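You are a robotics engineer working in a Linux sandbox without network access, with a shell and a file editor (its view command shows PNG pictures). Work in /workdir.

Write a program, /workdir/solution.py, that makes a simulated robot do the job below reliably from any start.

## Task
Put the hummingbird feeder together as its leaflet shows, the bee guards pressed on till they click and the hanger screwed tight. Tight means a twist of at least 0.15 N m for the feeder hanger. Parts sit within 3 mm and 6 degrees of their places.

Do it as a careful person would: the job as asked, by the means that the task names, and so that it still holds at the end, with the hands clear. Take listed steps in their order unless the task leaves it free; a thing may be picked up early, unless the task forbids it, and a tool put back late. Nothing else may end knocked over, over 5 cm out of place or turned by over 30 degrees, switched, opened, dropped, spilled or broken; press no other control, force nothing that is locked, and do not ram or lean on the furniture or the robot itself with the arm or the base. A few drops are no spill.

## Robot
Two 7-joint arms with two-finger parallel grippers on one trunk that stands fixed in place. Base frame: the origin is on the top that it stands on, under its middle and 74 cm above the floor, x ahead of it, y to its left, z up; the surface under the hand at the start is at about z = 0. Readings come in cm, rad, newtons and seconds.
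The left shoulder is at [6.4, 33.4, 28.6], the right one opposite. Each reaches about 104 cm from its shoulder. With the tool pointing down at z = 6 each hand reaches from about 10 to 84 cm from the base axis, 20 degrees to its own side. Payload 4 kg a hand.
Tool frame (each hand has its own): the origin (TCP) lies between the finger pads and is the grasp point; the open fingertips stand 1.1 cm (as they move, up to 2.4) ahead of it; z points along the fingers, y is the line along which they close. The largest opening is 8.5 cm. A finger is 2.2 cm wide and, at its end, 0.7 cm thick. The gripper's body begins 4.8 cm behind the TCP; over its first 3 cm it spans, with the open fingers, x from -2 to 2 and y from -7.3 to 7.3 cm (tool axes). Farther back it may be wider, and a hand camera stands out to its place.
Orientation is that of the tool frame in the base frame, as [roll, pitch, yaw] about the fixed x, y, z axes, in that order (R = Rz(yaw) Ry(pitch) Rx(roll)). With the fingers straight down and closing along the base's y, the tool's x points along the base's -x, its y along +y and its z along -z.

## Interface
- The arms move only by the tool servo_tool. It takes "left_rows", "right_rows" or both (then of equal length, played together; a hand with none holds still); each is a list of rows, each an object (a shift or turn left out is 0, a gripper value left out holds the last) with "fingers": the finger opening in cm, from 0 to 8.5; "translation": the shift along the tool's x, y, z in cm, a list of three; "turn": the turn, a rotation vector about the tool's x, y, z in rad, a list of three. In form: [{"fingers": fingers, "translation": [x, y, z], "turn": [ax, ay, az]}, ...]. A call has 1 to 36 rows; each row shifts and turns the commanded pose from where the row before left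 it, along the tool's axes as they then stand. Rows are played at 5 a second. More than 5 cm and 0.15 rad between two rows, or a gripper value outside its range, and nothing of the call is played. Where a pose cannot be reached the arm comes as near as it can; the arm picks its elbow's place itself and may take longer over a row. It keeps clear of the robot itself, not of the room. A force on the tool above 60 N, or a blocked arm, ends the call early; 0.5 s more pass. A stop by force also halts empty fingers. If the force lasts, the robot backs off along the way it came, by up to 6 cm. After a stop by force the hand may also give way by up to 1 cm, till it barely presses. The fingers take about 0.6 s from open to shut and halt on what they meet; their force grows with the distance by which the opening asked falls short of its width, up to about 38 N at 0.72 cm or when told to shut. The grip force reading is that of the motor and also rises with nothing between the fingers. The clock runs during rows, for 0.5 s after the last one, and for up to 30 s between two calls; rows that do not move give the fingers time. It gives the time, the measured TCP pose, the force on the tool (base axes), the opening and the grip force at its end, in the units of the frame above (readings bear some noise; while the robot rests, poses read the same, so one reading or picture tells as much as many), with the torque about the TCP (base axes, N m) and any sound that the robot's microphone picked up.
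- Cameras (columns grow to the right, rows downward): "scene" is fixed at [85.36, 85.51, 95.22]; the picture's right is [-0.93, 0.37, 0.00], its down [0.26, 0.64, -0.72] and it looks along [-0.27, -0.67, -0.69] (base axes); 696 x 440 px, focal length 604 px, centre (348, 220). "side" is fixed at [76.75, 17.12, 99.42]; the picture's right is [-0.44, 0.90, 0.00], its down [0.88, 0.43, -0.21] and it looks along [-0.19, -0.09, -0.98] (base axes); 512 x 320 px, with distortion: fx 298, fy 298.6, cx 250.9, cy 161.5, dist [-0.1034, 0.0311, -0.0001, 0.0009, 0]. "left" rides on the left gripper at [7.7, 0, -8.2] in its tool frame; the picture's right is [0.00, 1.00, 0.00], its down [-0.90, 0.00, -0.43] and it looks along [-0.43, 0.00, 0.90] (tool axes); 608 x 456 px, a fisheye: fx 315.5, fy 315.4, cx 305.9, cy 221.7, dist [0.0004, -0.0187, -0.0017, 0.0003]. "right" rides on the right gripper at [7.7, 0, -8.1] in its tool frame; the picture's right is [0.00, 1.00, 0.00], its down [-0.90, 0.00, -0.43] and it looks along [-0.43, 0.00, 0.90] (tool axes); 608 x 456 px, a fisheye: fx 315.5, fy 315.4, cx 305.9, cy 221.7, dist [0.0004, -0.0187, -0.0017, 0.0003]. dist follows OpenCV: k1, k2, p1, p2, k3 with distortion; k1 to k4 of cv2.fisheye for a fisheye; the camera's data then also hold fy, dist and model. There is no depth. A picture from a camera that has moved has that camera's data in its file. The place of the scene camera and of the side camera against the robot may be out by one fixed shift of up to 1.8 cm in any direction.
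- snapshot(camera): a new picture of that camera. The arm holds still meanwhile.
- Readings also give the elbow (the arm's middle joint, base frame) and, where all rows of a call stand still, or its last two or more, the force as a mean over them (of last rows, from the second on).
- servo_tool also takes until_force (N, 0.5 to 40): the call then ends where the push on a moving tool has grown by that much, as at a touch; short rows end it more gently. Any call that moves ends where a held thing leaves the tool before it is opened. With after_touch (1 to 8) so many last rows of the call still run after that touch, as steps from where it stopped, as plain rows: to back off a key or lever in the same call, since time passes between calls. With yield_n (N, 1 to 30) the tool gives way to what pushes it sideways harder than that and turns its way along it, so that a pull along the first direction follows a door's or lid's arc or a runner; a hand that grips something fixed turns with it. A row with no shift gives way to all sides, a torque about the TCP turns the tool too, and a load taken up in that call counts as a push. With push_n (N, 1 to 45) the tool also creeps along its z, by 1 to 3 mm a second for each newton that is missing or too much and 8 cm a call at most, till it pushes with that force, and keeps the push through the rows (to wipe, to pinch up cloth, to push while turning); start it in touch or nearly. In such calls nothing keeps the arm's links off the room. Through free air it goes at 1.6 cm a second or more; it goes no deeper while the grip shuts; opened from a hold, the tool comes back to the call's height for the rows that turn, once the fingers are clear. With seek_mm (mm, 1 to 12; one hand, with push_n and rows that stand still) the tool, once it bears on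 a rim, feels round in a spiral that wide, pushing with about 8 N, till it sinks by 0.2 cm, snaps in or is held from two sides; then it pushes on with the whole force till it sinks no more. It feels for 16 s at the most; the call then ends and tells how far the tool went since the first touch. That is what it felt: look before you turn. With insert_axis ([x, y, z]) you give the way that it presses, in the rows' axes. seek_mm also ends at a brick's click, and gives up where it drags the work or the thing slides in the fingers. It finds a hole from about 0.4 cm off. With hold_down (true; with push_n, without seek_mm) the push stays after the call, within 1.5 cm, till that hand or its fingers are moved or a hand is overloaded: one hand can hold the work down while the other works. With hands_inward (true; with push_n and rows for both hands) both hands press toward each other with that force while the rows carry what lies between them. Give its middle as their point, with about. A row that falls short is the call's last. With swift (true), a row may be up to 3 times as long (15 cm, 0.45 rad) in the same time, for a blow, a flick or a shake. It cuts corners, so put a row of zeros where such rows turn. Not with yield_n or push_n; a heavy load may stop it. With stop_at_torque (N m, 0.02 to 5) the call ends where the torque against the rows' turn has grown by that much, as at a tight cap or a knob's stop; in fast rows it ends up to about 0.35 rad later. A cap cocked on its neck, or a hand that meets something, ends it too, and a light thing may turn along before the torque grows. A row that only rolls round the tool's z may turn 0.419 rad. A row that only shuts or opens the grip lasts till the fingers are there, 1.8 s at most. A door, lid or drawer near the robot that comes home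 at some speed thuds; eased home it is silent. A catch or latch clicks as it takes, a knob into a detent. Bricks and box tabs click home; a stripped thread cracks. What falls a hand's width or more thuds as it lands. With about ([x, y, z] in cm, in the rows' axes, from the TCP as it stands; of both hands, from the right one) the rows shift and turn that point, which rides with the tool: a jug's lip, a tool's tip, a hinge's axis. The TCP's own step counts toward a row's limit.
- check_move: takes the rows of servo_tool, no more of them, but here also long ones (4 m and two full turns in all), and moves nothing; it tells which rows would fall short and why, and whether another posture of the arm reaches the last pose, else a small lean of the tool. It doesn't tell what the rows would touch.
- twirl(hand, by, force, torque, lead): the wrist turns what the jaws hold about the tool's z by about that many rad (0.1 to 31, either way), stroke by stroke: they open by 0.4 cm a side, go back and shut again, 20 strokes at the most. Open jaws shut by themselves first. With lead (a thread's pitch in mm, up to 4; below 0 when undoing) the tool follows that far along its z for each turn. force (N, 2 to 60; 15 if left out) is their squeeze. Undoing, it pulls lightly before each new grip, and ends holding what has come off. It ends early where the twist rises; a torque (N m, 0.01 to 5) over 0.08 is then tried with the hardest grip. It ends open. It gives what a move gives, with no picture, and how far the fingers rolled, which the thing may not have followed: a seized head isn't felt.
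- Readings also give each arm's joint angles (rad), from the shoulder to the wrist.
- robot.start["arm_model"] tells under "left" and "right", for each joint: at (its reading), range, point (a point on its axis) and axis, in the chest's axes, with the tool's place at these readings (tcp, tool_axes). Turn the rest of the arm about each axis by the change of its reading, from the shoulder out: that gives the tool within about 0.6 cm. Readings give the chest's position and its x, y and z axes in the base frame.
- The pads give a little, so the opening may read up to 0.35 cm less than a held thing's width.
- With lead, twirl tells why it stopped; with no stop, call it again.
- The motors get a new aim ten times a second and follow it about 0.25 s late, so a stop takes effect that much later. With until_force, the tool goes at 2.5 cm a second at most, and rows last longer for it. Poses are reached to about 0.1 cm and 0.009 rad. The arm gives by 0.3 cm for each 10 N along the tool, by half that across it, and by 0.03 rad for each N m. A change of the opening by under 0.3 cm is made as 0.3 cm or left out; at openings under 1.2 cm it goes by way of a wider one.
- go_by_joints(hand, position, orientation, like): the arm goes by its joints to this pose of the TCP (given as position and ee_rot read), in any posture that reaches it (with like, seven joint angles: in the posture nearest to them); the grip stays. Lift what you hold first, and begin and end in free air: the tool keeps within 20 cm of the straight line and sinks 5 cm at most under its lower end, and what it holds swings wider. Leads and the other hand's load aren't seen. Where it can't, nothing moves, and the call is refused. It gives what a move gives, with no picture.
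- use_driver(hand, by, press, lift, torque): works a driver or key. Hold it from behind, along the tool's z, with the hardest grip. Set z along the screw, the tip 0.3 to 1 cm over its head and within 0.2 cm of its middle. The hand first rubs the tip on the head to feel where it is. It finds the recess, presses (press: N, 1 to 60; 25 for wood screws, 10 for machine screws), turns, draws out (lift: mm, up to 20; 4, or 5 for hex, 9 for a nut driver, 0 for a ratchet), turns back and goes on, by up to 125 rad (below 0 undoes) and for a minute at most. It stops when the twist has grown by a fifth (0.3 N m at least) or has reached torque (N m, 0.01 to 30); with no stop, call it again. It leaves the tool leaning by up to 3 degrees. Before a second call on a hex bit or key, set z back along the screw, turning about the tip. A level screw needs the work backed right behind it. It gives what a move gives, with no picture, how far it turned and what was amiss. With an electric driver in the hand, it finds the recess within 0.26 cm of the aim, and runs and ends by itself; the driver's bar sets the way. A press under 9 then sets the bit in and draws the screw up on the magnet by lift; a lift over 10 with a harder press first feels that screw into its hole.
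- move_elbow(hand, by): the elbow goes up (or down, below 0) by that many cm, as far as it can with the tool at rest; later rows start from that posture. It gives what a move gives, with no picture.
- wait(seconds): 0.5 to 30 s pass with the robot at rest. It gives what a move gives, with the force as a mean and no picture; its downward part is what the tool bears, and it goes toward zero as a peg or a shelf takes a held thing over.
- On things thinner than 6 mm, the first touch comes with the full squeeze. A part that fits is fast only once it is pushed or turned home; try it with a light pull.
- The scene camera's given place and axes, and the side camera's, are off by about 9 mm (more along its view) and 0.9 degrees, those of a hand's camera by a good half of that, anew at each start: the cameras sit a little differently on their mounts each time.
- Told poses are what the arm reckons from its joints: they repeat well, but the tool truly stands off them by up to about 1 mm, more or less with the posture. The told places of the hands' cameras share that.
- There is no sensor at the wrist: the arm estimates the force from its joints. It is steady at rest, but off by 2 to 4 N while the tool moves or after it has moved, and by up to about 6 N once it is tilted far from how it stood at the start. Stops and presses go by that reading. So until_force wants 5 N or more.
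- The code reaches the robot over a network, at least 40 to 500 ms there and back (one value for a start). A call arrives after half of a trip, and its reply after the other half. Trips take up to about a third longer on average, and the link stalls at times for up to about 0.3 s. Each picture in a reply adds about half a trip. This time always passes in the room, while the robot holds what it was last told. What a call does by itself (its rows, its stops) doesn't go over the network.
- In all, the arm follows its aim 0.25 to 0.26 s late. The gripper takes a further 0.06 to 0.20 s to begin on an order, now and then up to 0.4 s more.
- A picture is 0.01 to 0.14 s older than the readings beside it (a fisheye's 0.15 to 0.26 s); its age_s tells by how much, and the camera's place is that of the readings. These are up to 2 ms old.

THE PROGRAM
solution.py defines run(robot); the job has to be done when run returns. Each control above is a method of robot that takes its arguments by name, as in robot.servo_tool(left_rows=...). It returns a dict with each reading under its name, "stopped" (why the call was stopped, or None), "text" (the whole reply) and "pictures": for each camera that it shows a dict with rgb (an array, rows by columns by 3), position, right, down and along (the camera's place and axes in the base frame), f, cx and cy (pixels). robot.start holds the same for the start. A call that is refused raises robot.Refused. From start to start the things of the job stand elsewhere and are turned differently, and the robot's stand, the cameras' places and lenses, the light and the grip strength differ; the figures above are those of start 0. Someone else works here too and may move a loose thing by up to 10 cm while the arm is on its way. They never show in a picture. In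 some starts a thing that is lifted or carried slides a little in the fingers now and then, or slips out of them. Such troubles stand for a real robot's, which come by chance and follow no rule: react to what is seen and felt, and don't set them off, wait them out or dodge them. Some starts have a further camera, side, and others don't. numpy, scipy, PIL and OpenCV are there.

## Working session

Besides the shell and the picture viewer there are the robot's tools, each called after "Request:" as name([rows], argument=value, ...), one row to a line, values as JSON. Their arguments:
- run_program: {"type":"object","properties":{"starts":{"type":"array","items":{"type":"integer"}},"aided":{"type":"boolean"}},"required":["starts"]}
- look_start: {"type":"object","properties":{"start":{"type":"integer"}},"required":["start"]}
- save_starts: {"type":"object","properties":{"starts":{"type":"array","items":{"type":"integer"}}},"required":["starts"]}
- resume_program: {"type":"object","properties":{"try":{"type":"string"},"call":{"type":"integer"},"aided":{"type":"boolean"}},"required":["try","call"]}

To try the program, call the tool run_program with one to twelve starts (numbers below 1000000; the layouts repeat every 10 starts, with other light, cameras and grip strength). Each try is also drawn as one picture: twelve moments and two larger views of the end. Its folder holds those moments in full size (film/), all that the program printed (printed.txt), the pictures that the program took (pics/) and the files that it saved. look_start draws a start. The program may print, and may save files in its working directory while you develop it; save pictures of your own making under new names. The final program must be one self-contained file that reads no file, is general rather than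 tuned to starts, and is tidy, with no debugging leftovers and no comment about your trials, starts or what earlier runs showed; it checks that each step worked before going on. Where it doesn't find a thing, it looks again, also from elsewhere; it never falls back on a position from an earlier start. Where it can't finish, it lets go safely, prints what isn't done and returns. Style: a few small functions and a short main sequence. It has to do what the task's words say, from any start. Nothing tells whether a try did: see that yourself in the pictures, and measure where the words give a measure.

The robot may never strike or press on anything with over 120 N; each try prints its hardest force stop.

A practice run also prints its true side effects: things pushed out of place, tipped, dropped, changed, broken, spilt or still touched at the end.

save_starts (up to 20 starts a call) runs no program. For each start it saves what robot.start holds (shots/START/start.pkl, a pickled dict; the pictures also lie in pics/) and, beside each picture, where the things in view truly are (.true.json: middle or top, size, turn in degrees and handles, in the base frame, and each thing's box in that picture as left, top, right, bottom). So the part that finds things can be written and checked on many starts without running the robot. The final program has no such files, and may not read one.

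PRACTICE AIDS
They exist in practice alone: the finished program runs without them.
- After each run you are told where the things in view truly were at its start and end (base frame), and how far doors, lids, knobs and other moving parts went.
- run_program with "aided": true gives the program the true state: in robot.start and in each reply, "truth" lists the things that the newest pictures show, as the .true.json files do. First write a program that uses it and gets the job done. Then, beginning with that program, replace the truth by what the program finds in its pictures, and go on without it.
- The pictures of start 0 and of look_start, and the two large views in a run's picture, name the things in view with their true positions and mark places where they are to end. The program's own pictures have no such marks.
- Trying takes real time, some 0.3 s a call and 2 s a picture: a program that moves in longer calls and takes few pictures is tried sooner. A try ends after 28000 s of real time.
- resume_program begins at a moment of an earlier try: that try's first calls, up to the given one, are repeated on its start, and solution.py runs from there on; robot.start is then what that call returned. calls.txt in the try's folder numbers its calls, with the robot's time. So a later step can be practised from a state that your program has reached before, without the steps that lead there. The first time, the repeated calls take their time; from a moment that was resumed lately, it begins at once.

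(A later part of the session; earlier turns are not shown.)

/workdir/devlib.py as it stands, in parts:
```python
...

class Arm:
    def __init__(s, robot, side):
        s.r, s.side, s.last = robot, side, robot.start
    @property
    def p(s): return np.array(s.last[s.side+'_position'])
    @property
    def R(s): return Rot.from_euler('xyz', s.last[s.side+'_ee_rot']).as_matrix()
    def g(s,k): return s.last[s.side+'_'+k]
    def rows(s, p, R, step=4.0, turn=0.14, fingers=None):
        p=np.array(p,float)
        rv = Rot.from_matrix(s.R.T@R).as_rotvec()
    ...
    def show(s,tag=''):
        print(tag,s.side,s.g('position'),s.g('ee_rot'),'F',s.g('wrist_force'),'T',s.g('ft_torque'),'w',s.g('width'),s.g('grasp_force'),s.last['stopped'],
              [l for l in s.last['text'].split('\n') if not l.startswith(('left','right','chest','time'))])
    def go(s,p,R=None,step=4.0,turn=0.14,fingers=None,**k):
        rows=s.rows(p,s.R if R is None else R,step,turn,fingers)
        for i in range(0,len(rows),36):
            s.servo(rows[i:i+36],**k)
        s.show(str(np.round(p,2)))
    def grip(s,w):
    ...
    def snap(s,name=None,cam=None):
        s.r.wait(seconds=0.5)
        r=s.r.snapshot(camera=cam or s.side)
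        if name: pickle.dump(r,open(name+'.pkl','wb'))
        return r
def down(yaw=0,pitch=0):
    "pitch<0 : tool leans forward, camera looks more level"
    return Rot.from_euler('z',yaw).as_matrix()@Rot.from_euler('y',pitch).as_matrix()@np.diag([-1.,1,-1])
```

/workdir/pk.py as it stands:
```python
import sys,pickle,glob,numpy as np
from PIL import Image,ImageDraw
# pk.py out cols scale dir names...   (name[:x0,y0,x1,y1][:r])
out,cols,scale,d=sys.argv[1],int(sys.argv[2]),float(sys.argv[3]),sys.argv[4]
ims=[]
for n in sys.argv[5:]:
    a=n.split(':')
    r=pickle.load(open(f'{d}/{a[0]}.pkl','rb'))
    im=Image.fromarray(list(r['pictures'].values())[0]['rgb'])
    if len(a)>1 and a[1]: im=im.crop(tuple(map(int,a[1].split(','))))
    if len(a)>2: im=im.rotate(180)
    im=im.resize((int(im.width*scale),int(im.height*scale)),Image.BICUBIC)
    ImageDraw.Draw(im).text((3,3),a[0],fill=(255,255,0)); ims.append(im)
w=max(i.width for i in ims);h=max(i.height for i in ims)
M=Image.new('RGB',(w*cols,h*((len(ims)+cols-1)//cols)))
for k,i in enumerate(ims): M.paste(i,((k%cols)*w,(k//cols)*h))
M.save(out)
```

View /workdir/v/a.png

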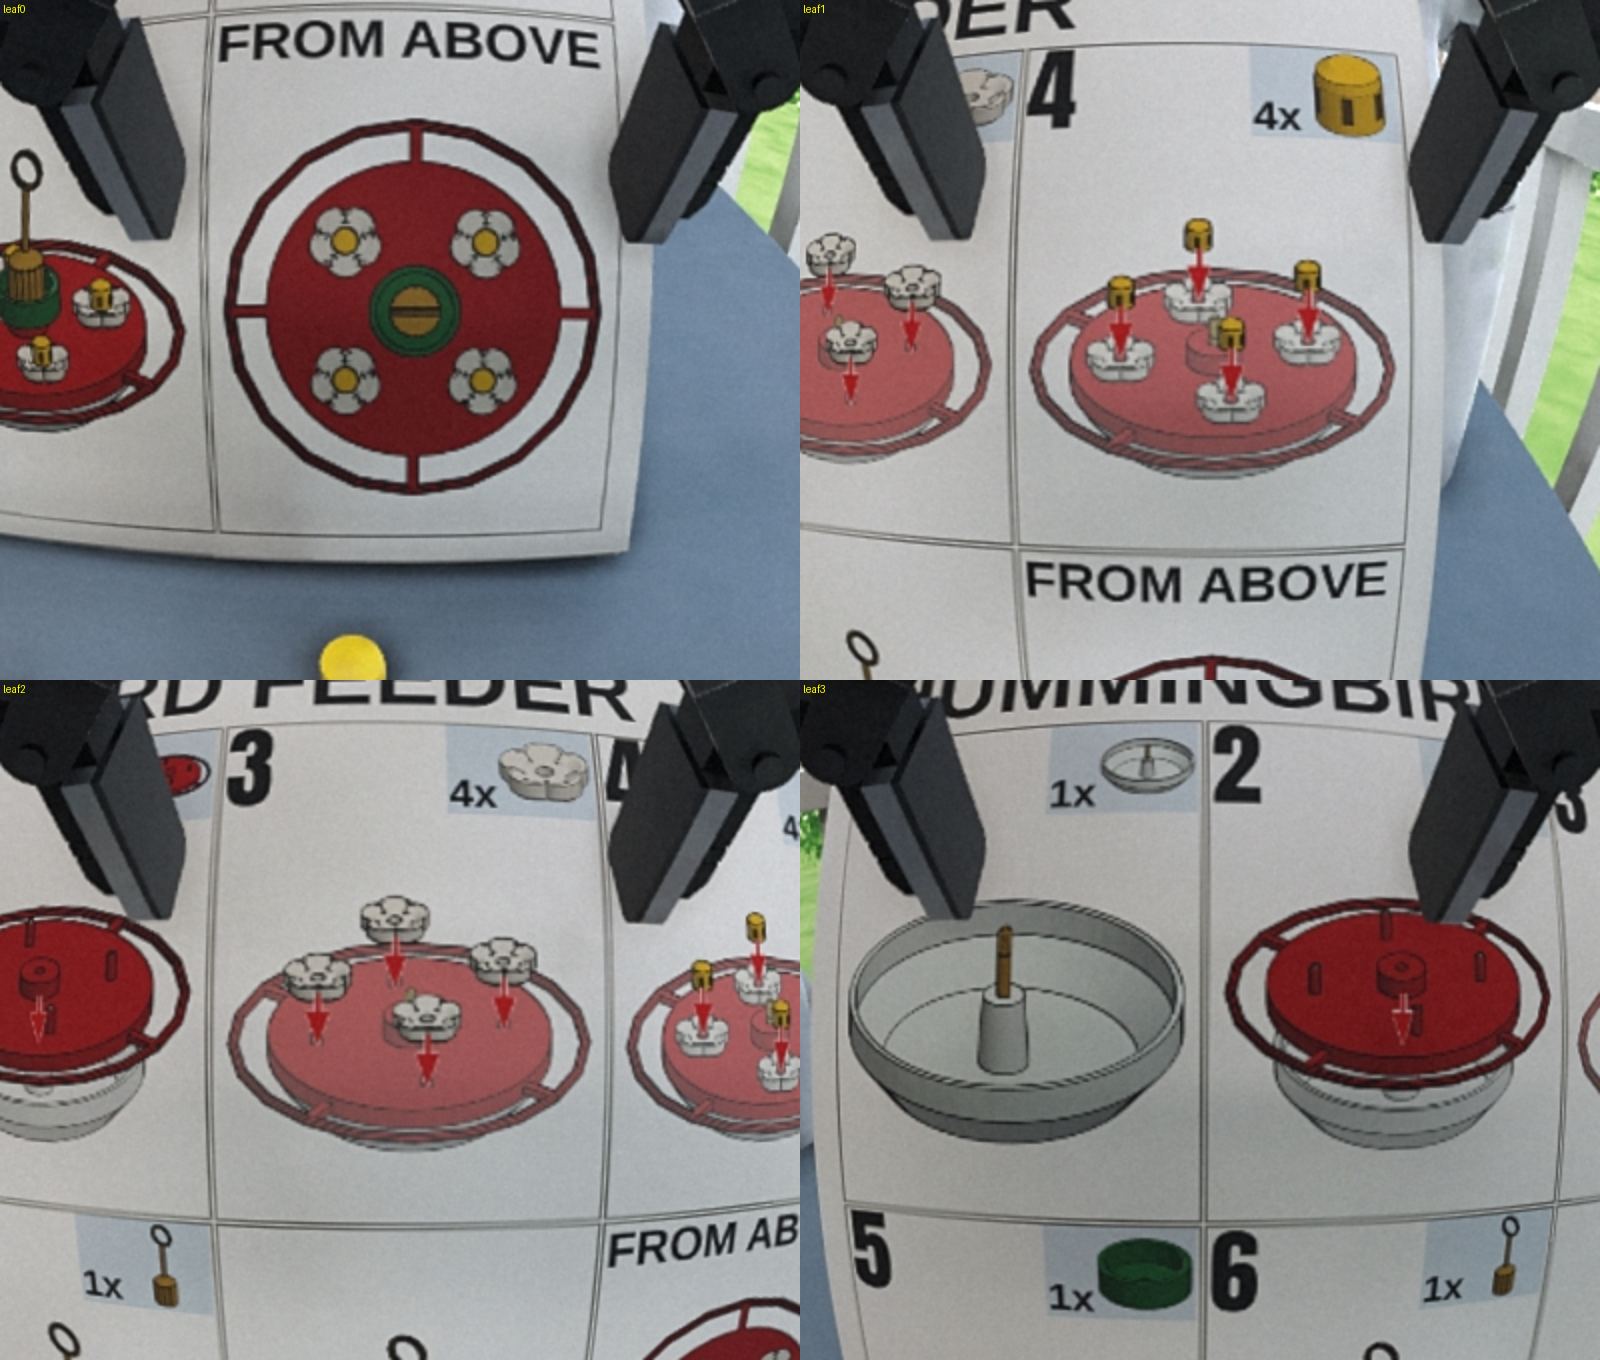

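View /workdir/v/b.png

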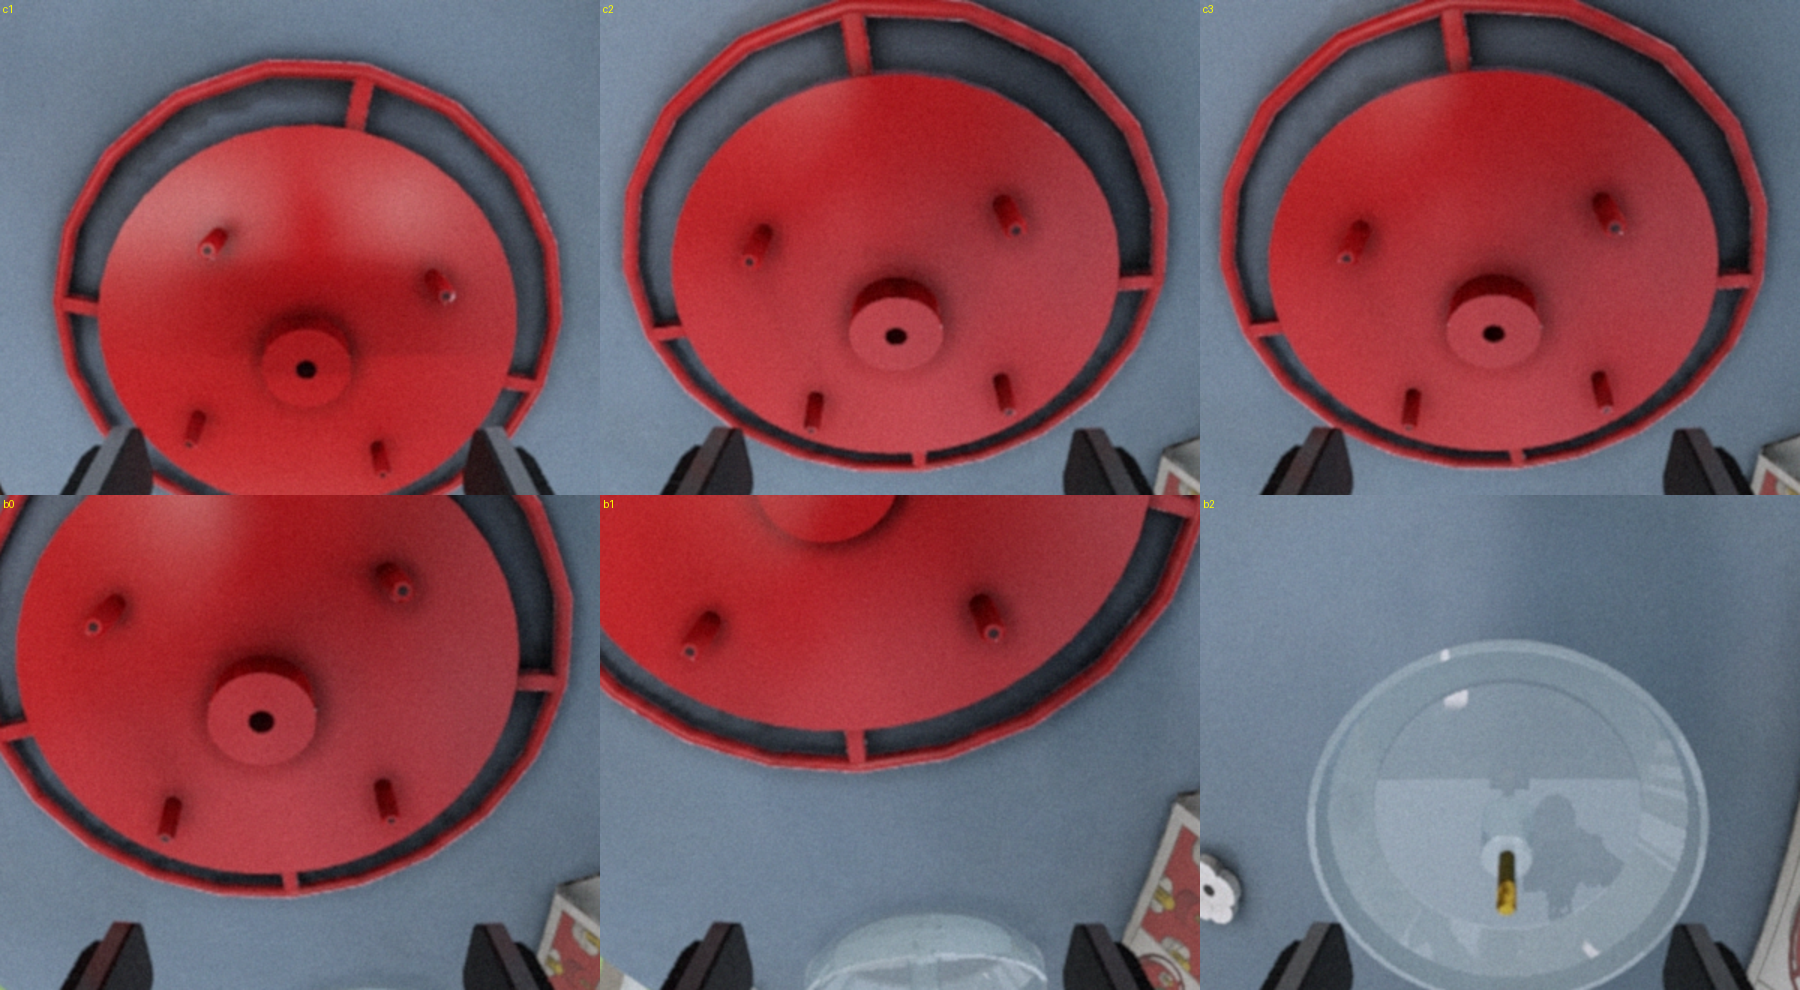

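View /workdir/v/c.png

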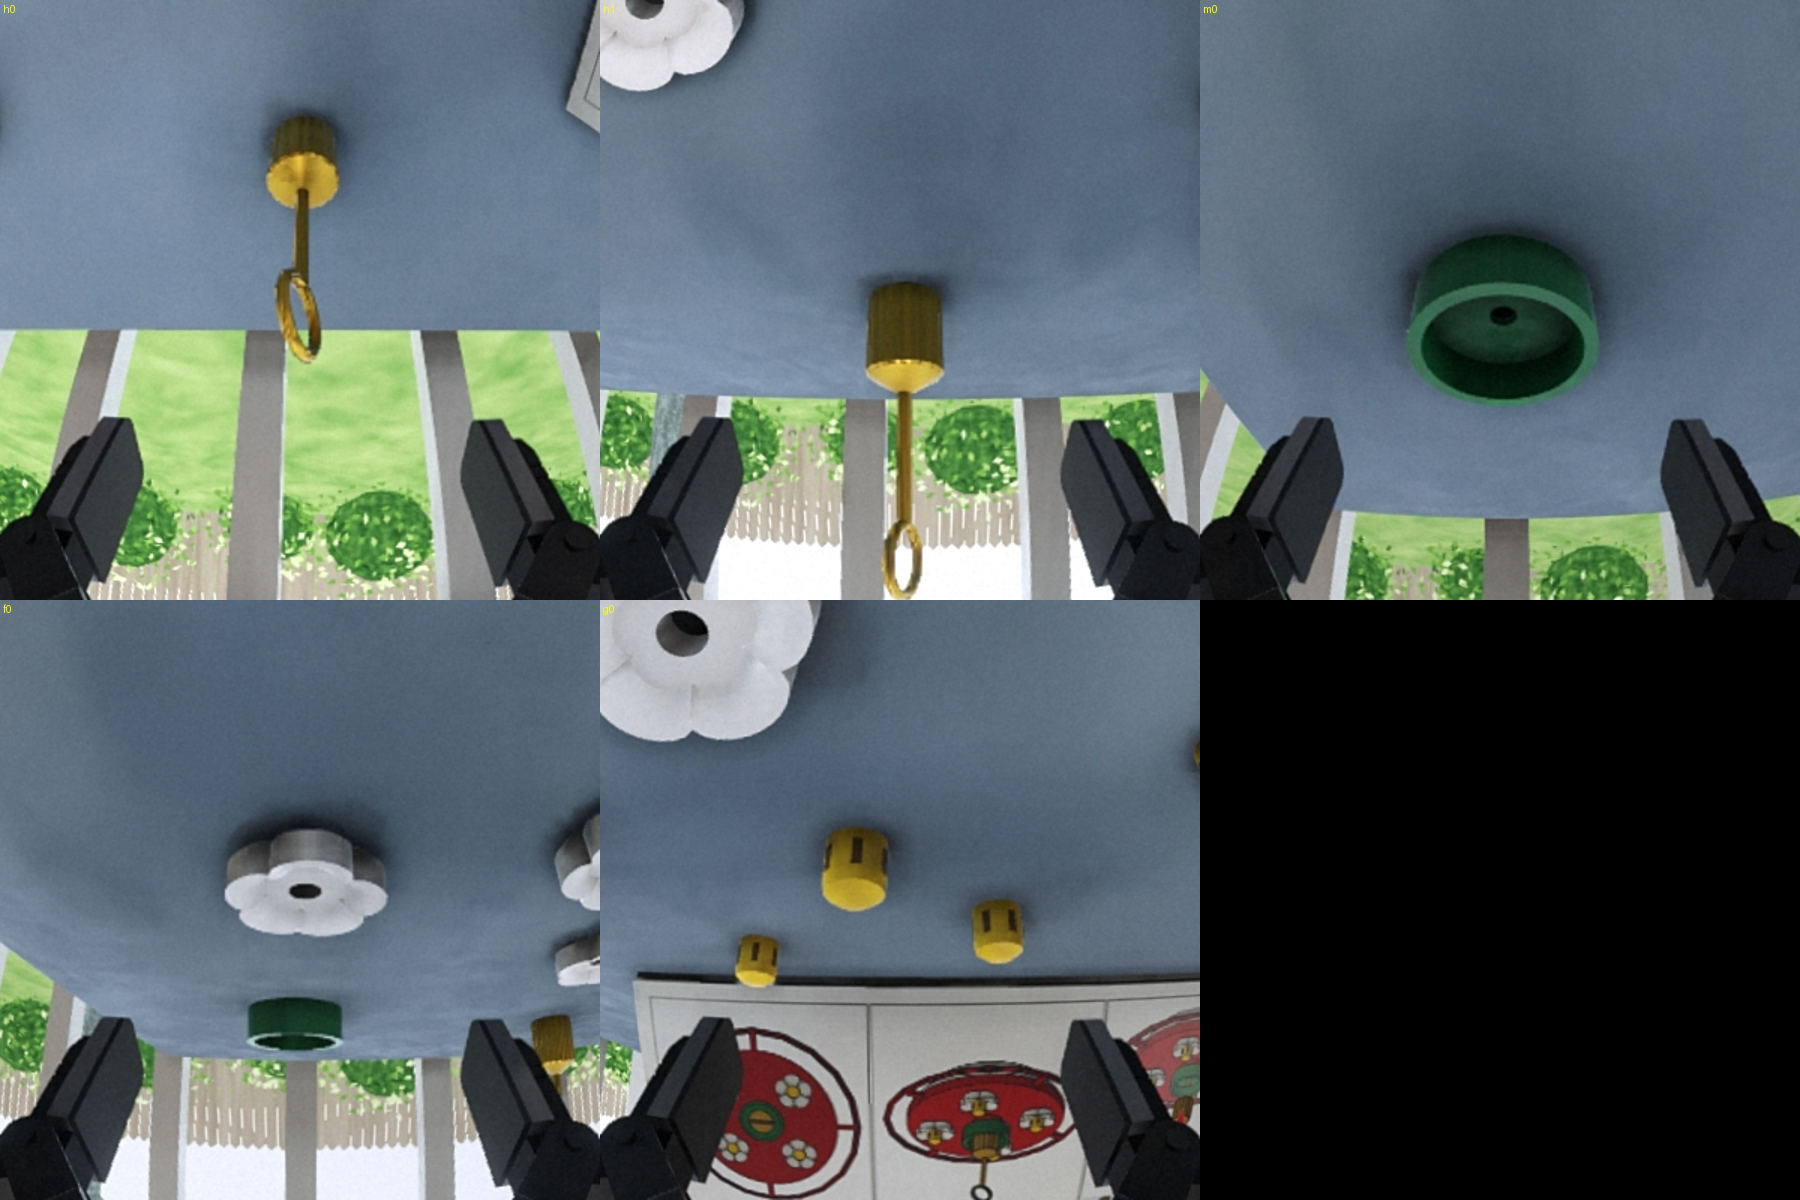

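```bash
cd /workdir; head -12 runs/004_start2/printed.txt | cut -c1-600; python3 -c "
import pickle
for n in ['c2','b0']:
    r=pickle.load(open('runs/004_start2/'+n+'.pkl','rb')); print(r.keys()); print(r['text']); print({k:v for k,v in r['pictures']['right'].items() if k!='rgb'})
"
```

```text
[ 43.  -29.5  20. ] right [42.98, -29.54, 19.99] [-3.14, 0.002, 3.14] F [-0.6, -1.4, -0.4] T [0.36, 0.02, -0.01] w 8.53 0.1 None []
[ 43.  -29.5   8. ] right [42.98, -29.42, 7.98] [3.14, -0.003, 3.14] F [-1.5, -1.7, 0.3] T [0.38, -0.06, 0.02] w 8.53 0.0 None []
[ 43.  -29.5   8. ] right [42.92, -29.48, 8.04] [3.105, 0.25, -1.882] F [-1.0, -0.6, 0.2] T [0.11, 0.07, 0.01] w 8.53 0.0 None []
[ 43.  -29.5   7. ] right [42.79, -29.45, 8.06] [3.105, 0.25, -1.882] F [-0.3, -1.1, 0.0] T [0.2, 0.14, 0.0] w 8.53 0.2 None []
[ 43 -25   7] right [42.76, -29.34, 8.05] [3.103, 0.258, -1.874] F [-0.6, -1.1, -0.4] T [0.24, 0.08, 0.0] w 8.53 0.1 None []
[ 45.4 -15.   12. ] right [42.73, -28.47, 8.37] [3.102, 0.288, -1.866] F [-0.5, -2.0, -0.3] T [0.39, -0.03, -0.08] w 8.53 0.0 None []
[45.4 -7.   9. ] right [42.88, -26.04, 8.51] [3.086, 0.342, -1.848] F [-1.4, -3.5, 0.3] T [0.53, -0.21, 0.0] w 8.53 0.1 None []
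[45.4 -2.8 10. ] right [43.41, -20.02, 8.94] [3.09, 0.435, -1.785] F [-2.4, -1.3, -0.1] T [0.18, -0.32, 0.02] w 8.53 0.1 None []
[45.4 -2.8 10. ] right [45.4, -2.85, 10.03] [-3.142, -0.003, -1.569] F [-1.8, -2.2, -1.2] T [0.39, -0.25, -0.02] w 8.53 0.0 None []
[ 45.4 -30.   25. ] right [45.31, -30.09, 24.9] [3.134, 0.002, 3.138] F [-1.6, 0.6, -1.5] T [0.01, -0.27, -0.01] w 8.53 0.1 None []
[48 16 34] left [47.96, 15.99, 33.91] [3.136, -0.002, -1.639] F [-1.3, -0.4, -0.6] T [0.13, -0.11, -0.03] w 8.53 0.0 None []
[45 20 30] left [45.04, 20.0, 30.01] [-3.14, 0.447, -0.005] F [0.1, 0.2, -0.4] T [0.08, 0.09, 0.14] w 8.53 0.0 None []
dict_keys(['stopped', 'text', 'taken', 'pictures'])
taken
{'position': array([ 40.2 , -38.51,  14.07]), 'right': array([-0.9544,  0.2964,  0.0368]), 'down': array([0.2505, 0.7274, 0.6388]), 'along': array([ 0.1625,  0.619 , -0.7685]), 'f': 315.5, 'cx': 305.9, 'cy': 221.7, 'fy': 315.4, 'dist': array([ 0.0004, -0.0187, -0.0017,  0.0003]), 'model': 'fisheye', 'age_s': 0.227}
dict_keys(['stopped', 'text', 'taken', 'pictures'])
taken
{'position': array([ 40.61, -35.73,  13.59]), 'right': array([-0.9653,  0.2555,  0.0527]), 'down': array([0.2164, 0.6718, 0.7084]), 'along': array([ 0.1456,  0.6953, -0.7039]), 'f': 315.5, 'cx': 305.9, 'cy': 221.7, 'fy': 315.4, 'dist': array([ 0.0004, -0.0187, -0.0017,  0.0003]), 'model': 'fisheye', 'age_s': 0.227}
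```

```bash
cd /workdir; python3 - <<'EOF'
s=open('devlib.py').read()
s=s.replace("""        if name: pickle.dump(r,open(name+'.pkl','wb'))""","""        r['tcp']=s.p; r['R']=s.R; r['read']={k:v for k,v in s.last.items() if k!='pictures'}
        if name: pickle.dump(r,open(name+'.pkl','wb'))""")
s=s.replace("        s.r.wait(seconds=0.5)\n","        s.last=s.r.wait(seconds=0.5)\n")
s=s.replace("if not l.startswith(('left','right','chest','time'))","if not l.startswith(('left_','right_','chest','time')) and 'joints allow' not in l")
s=s.replace("        s.show(str(np.round(p,2)))","        if s.verbose or np.linalg.norm(s.p-p)>0.4 or s.last['stopped']: s.show(str(np.round(p,2)))")
s=s.replace("class Arm:\n","class Arm:\n    verbose=False\n")
s+='''
PI=np.pi
def unwind(a,pos,yaw=PI):
    "turn to yaw by the way that centres joint 7"
    j=a.g('joint angles')[6]
    a.go(pos,down(1.57 if j>0 else -1.57)) if False else None
'''
s=s[:s.index('def unwind')]
open('devlib.py','w').write(s)
EOF
python3 - <<'EOF'
import pickle
for s in range(20):
    d=pickle.load(open(f'/workdir/shots/{s}/start.pkl','rb'))
    print(s,d['left_joint angles'],d['right_joint angles'], d['pictures']['left']['f'], d['pictures']['right']['f'],d['pictures']['left']['rgb'].shape)
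EOF
```

```text
0 [0.838, 0.48, 1.422, 1.637, -0.478, 1.443, -2.508] [0.592, 0.278, -0.197, 1.414, 0.054, 1.456, 2.354] 315.5 315.5 (456, 608, 3)
1 [-0.274, 0.401, -0.735, 1.415, 0.269, 1.426, 2.683] [0.309, 0.382, -0.351, 1.389, 0.129, 1.393, 2.485] 315.5 315.5 (456, 608, 3)
2 [-0.925, 0.454, -1.644, 1.691, 0.454, 1.496, 2.377] [-0.672, 0.581, -1.058, 1.592, 0.522, 1.279, 2.672] 315.5 315.5 (456, 608, 3)
3 [-0.648, 0.459, -1.161, 1.527, 0.422, 1.431, 2.606] [0.188, 0.445, -0.513, 1.55, 0.227, 1.206, 2.402] 315.5 315.5 (456, 608, 3)
4 [-0.707, 0.471, -1.241, 1.529, 0.449, 1.459, 2.594] [0.024, 0.389, -0.649, 1.562, 0.243, 1.272, 2.433] 315.5 315.5 (456, 608, 3)
5 [2.147, -0.579, 1.258, 1.716, 0.55, 1.616, 2.229] [-0.012, 0.365, -0.712, 1.44, 0.237, 1.422, 2.44] 315.5 315.5 (456, 608, 3)
6 [-0.784, 0.494, -1.272, 1.644, 0.482, 1.365, 2.583] [0.456, 0.442, -0.225, 1.374, 0.098, 1.337, 2.459] 315.5 315.5 (456, 608, 3)
7 [0.813, 0.332, 1.246, 1.627, -0.318, 1.414, -2.674] [0.367, 0.396, -0.318, 1.278, 0.122, 1.485, 2.47] 315.5 315.5 (456, 608, 3)
8 [-0.447, 0.374, -1.155, 1.548, 0.342, 1.445, 2.416] [0.024, 0.412, -0.663, 1.583, 0.264, 1.237, 2.409] 315.5 315.5 (456, 608, 3)
9 [-0.546, 0.545, -1.141, 1.569, 0.504, 1.353, 2.489] [0.351, 0.436, -0.312, 1.506, 0.138, 1.22, 2.457] 315.5 315.5 (456, 608, 3)
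10 [-0.794, 0.424, -1.274, 1.491, 0.407, 1.524, 2.669] [0.229, 0.443, -0.483, 1.499, 0.211, 1.251, 2.403] 315.5 315.5 (456, 608, 3)
11 [-0.691, 0.522, -1.237, 1.613, 0.503, 1.37, 2.532] [0.483, 0.22, -0.253, 1.491, 0.056, 1.44, 2.403] 315.5 315.5 (456, 608, 3)
12 [-0.723, 0.534, -1.29, 1.602, 0.518, 1.401, 2.52] [-0.616, 0.531, -0.935, 1.592, 0.445, 1.246, 2.744] 315.5 315.5 (456, 608, 3)
13 [2.11, -0.738, 1.306, 1.66, 0.714, 1.681, 2.344] [0.065, 0.312, -0.559, 1.396, 0.164, 1.482, 2.527] 315.5 315.5 (456, 608, 3)
14 [-0.724, 0.494, -1.248, 1.59, 0.473, 1.401, 2.573] [0.003, 0.391, -0.642, 1.632, 0.248, 1.203, 2.442] 315.5 315.5 (456, 608, 3)
15 [0.309, 0.593, 0.806, 1.374, -0.429, 1.349, -2.639] [0.185, 0.632, -0.55, 1.189, 0.319, 1.401, 2.442] 315.5 315.5 (456, 608, 3)
16 [-0.728, 0.583, -1.665, 1.628, 0.581, 1.574, 2.187] [0.199, 0.417, -0.52, 1.429, 0.208, 1.349, 2.414] 315.5 315.5 (456, 608, 3)
17 [-0.892, 0.602, -1.424, 1.759, 0.614, 1.333, 2.477] [0.012, 0.405, -0.668, 1.588, 0.262, 1.239, 2.416] 315.5 315.5 (456, 608, 3)
18 [-0.723, 0.546, -1.585, 1.674, 0.55, 1.491, 2.227] [0.141, 0.391, -0.569, 1.408, 0.209, 1.401, 2.431] 315.5 315.5 (456, 608, 3)
19 [-0.545, 0.396, -1.004, 1.454, 0.335, 1.475, 2.684] [-0.08, 0.375, -0.714, 1.656, 0.262, 1.208, 2.449] 315.5 315.5 (456, 608, 3)
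```

```bash
cd /workdir; cat devlib.py > solution.py; cat >> solution.py <<'EOF'
import json
def T(robot,name): return [np.array(t['centre']) for t in robot.start['truth'] if t['name']==name]
def home(a,pos,like):
    p=a.p; p[2]=max(p[2],36); a.go(p)
    a.last=a.r.go_by_joints(hand=a.side,position=pos,orientation=[PI,0,0],like=like); a.show('home'); print(a.g('joint angles'),a.g('elbow'),a.last['time_s'])
def run(robot):
    print(type(robot.start['truth']), len(robot.start['truth']))
    json.dump(robot.start['truth'],open('truth.json','w'))
    L,R=Arm(robot,'left'),Arm(robot,'right')
    home(R,[46,-30,34],[0,0.4,0,1.4,0,1.35,0])
    home(L,[46,20,34],[0,0.4,0,1.4,0,1.35,0])
    c=T(robot,'feeder cover')[0]; b=T(robot,'nectar basin')[0]
    k=0
    R.go([44,-20,25],down(PI)); R.snap('Rov')
    for yaw,z,pit in [(0,8,0),(-1.6,8,0),(-1.6,16,0),(1.5,16,0),(1.5,8,0),(0.5,8,-0.6),(-0.8,8,-0.6),(-0.8,12,0.4)]:
        R.go([c[0],c[1],z],down(PI+yaw,pit)); R.snap(f'Rc{k}'); k+=1
    R.go([c[0],c[1],14],down(PI))
    k=0
    for yaw,z,pit,back in [(0,12,0,0),(-1.6,12,0,0),(-1.57,10,-0.7,3),(-1.57,6,-0.75,12),(1.5,12,0,0),(0,12,0,0)]:
        if back>5: R.go([b[0],b[1]-back,10],down(PI+yaw,pit))
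        R.go([b[0],b[1]-back,z],down(PI+yaw,pit)); R.snap(f'Rb{k}'); k+=1
        if back>5: R.go([b[0],b[1]-back,12],down(PI+yaw,pit))
    R.go([46,-33,25],down(PI))
    L.go([44,12,25],down(PI)); L.snap('Lov')
    f=np.mean(T(robot,'feeder flower'),0); k=0
    for yaw,z,pit in [(0,14,0),(-1.6,14,0),(-1.6,8,0),(0,8,0),(1.6,8,0),(1.6,14,0),(0.5,12,-0.5),(0,12,0.4)]:
        L.go([f[0]-2,f[1],z],down(PI+yaw,pit)); L.snap(f'Lf{k}'); k+=1
    L.go([45,16,30],down(PI))
EOF
```

```text
(no output)
```

Request:
run_program(starts=[5,0], aided=true)

```text
start 5: the program ran to its end; ended at 117 s after 81 calls; force stops 0; side effects: none; picture: runs/005_start5/film.png
truly, at the start (base frame, cm): nectar basin middle [47.9, -4.2, 3.4], turned 61.0 degrees; feeder cover middle [45.6, -31.2, 1.5], turned 119.0 degrees; feeder flower middle [56.2, 10.0, 0.5], turned 83.0 degrees; feeder flower middle [58.6, 21.5, 0.5], turned 112.0 degrees; feeder flower middle [46.2, 10.8, 0.5], turned 128.0 degrees; feeder flower middle [46.0, 17.9, 0.5], turned 127.0 degrees; ant moat middle [48.5, 26.0, 0.9], turned 113.0 degrees; bee guard middle [40.1, 9.7, 0.8], turned 105.0 degrees; bee guard middle [37.8, 21.5, 0.8], turned 109.0 degrees; bee guard middle [33.5, 5.6, 0.8], turned 68.0 degrees; bee guard middle [32.4, 11.5, 0.8], turned 106.0 degrees; feeder hanger middle [40.8, 30.6, 5.3], turned 74.0 degrees; feeder leaflet middle [17.7, -0.8, 13.3], turned 96.0 degrees
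truly, at the end (base frame, cm): nectar basin middle [47.9, -4.2, 3.4], turned 61.0 degrees; feeder cover middle [45.6, -31.2, 1.5], turned 119.0 degrees; feeder flower middle [56.2, 10.0, 0.5], turned 83.0 degrees; feeder flower middle [58.6, 21.5, 0.5], turned 112.0 degrees; feeder flower middle [46.2, 10.8, 0.5], turned 128.0 degrees; feeder flower middle [46.0, 17.9, 0.5], turned 127.0 degrees; ant moat middle [48.5, 26.0, 0.9], turned 113.0 degrees; bee guard middle [40.1, 9.7, 0.8], turned 105.0 degrees; bee guard middle [37.8, 21.5, 0.8], turned 109.0 degrees; bee guard middle [33.5, 5.6, 0.8], turned 68.0 degrees; bee guard middle [32.4, 11.5, 0.8], turned 106.0 degrees; feeder hanger middle [40.8, 30.6, 5.3], turned 74.0 degrees; pulp cup middle [32.0, -56.2, 3.5], turned 90.0 degrees; feeder leaflet middle [17.7, -0.8, 13.3], turned 96.0 degrees; juice cup middle [34.5, -66.8, 3.5], turned 90.0 degrees; juicer auger middle [15.5, -55.8, 3.5], turned 90.0 degrees
<class 'list'> 13
home right [45.97, -30.02, 33.99] [-3.141, 0.002, -0.001] F [-1.8, -0.4, -0.4] T [0.38, -0.15, -0.02] w 8.53 0.0 None []
[-0.044, 0.222, -0.147, 1.501, 0.033, 1.422, -0.106] [15.2, -33.88, 69.62] 9.0
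home left [46.01, 20.01, 34.03] [-3.142, -0.002, 0.002] F [0.3, 0.2, 1.2] T [0.02, 0.02, 0.01] w 8.53 0.1 None []
[0.333, 0.262, 0.028, 1.445, -0.007, 1.435, -0.305] [16.49, 30.01, 69.2] 17.9

start 0: the program ran to its end; ended at 123 s after 81 calls; force stops 0; side effects: none; picture: runs/005_start0/film.png
truly, at the start (base frame, cm): nectar basin middle [48.4, -3.8, 3.4], turned 78.0 degrees; feeder cover middle [52.0, -30.1, 1.5], turned 67.0 degrees; feeder flower middle [61.5, 9.1, 0.5], turned 98.0 degrees; feeder flower middle [54.7, 10.4, 0.5], turned 92.0 degrees; feeder flower middle [47.1, 9.4, 0.5], turned 144.0 degrees; feeder flower middle [48.3, 19.5, 0.5], turned 160.0 degrees; ant moat middle [57.2, 28.9, 0.9], turned 92.0 degrees; bee guard middle [37.3, 3.4, 0.8], turned 86.0 degrees; bee guard middle [39.9, 22.0, 0.8], turned 94.0 degrees; bee guard middle [35.8, 13.3, 0.8], turned 87.0 degrees; bee guard middle [39.1, 14.6, 0.8], turned 77.0 degrees; feeder hanger middle [40.1, 28.3, 5.3], turned 86.0 degrees; feeder leaflet middle [21.2, 2.5, 13.3], turned 96.0 degrees
truly, at the end (base frame, cm): nectar basin middle [48.4, -3.8, 3.4], turned 78.0 degrees; feeder cover middle [52.0, -30.1, 1.5], turned 67.0 degrees; feeder flower middle [61.5, 9.1, 0.5], turned 98.0 degrees; feeder flower middle [54.7, 10.4, 0.5], turned 92.0 degrees; feeder flower middle [47.1, 9.4, 0.5], turned 144.0 degrees; feeder flower middle [48.3, 19.5, 0.5], turned 160.0 degrees; ant moat middle [57.2, 28.9, 0.9], turned 92.0 degrees; bee guard middle [37.3, 3.4, 0.8], turned 86.0 degrees; bee guard middle [39.9, 22.0, 0.8], turned 94.0 degrees; bee guard middle [35.8, 13.3, 0.8], turned 87.0 degrees; bee guard middle [39.1, 14.6, 0.8],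 turned 77.0 degrees; feeder hanger middle [40.1, 28.3, 5.3], turned 86.0 degrees; feeder leaflet middle [21.2, 2.5, 13.3], turned 96.0 degrees; pulp cup middle [32.0, -56.2, 3.5], turned 90.0 degrees; juice cup middle [34.5, -66.8, 3.5], turned 90.0 degrees; juicer auger middle [15.5, -55.8, 3.5], turned 90.0 degrees
<class 'list'> 13
home right [45.94, -30.0, 34.01] [-3.138, 0.002, 0.002] F [-1.8, 1.6, 0.3] T [-0.18, -0.14, 0.05] w 8.51 0.0 None []
[-0.052, 0.222, -0.155, 1.501, 0.031, 1.421, -0.103] [15.09, -33.99, 69.59] 8.8
home left [45.98, 20.02, 33.93] [3.141, 0.0, 0.0] F [1.3, 0.6, -0.3] T [-0.11, 0.27, 0.11] w 8.51 0.0 None []
[0.328, 0.262, 0.023, 1.447, -0.005, 1.435, -0.305] [16.5, 30.01, 69.2] 17.3
```

```bash
cd /workdir; D=runs/005_start5; python3 pk.py v/a.png 4 0.78 $D Rov Rc0 Rc1 Rc2 Rc3 Rc5 Rc7 Rb0 Rb1 Rb2 Rb3 Lov Lf0 Lf1 Lf2 Lf7; cat $D/calls.txt | head -30 | tr '\n' ';'
```

```text
1 0.8 s servo_tool;2 9.0 s go_by_joints;3 9.8 s servo_tool;4 17.9 s go_by_joints;5 19.3 s servo_tool;6 20.4 s wait;7 20.5 s snapshot;8 22.5 s servo_tool;9 23.7 s wait;10 23.8 s snapshot;11 26.9 s servo_tool;12 28.0 s wait;13 28.1 s snapshot;14 29.5 s servo_tool;15 30.6 s wait;16 30.7 s snapshot;17 36.0 s servo_tool;18 37.1 s wait;19 37.2 s snapshot;20 38.5 s servo_tool;21 39.6 s wait;22 39.8 s snapshot;23 42.2 s servo_tool;24 43.4 s wait;25 43.5 s snapshot;26 46.1 s servo_tool;27 47.3 s wait;28 47.4 s snapshot;29 49.9 s servo_tool;30 51.0 s wait;
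```

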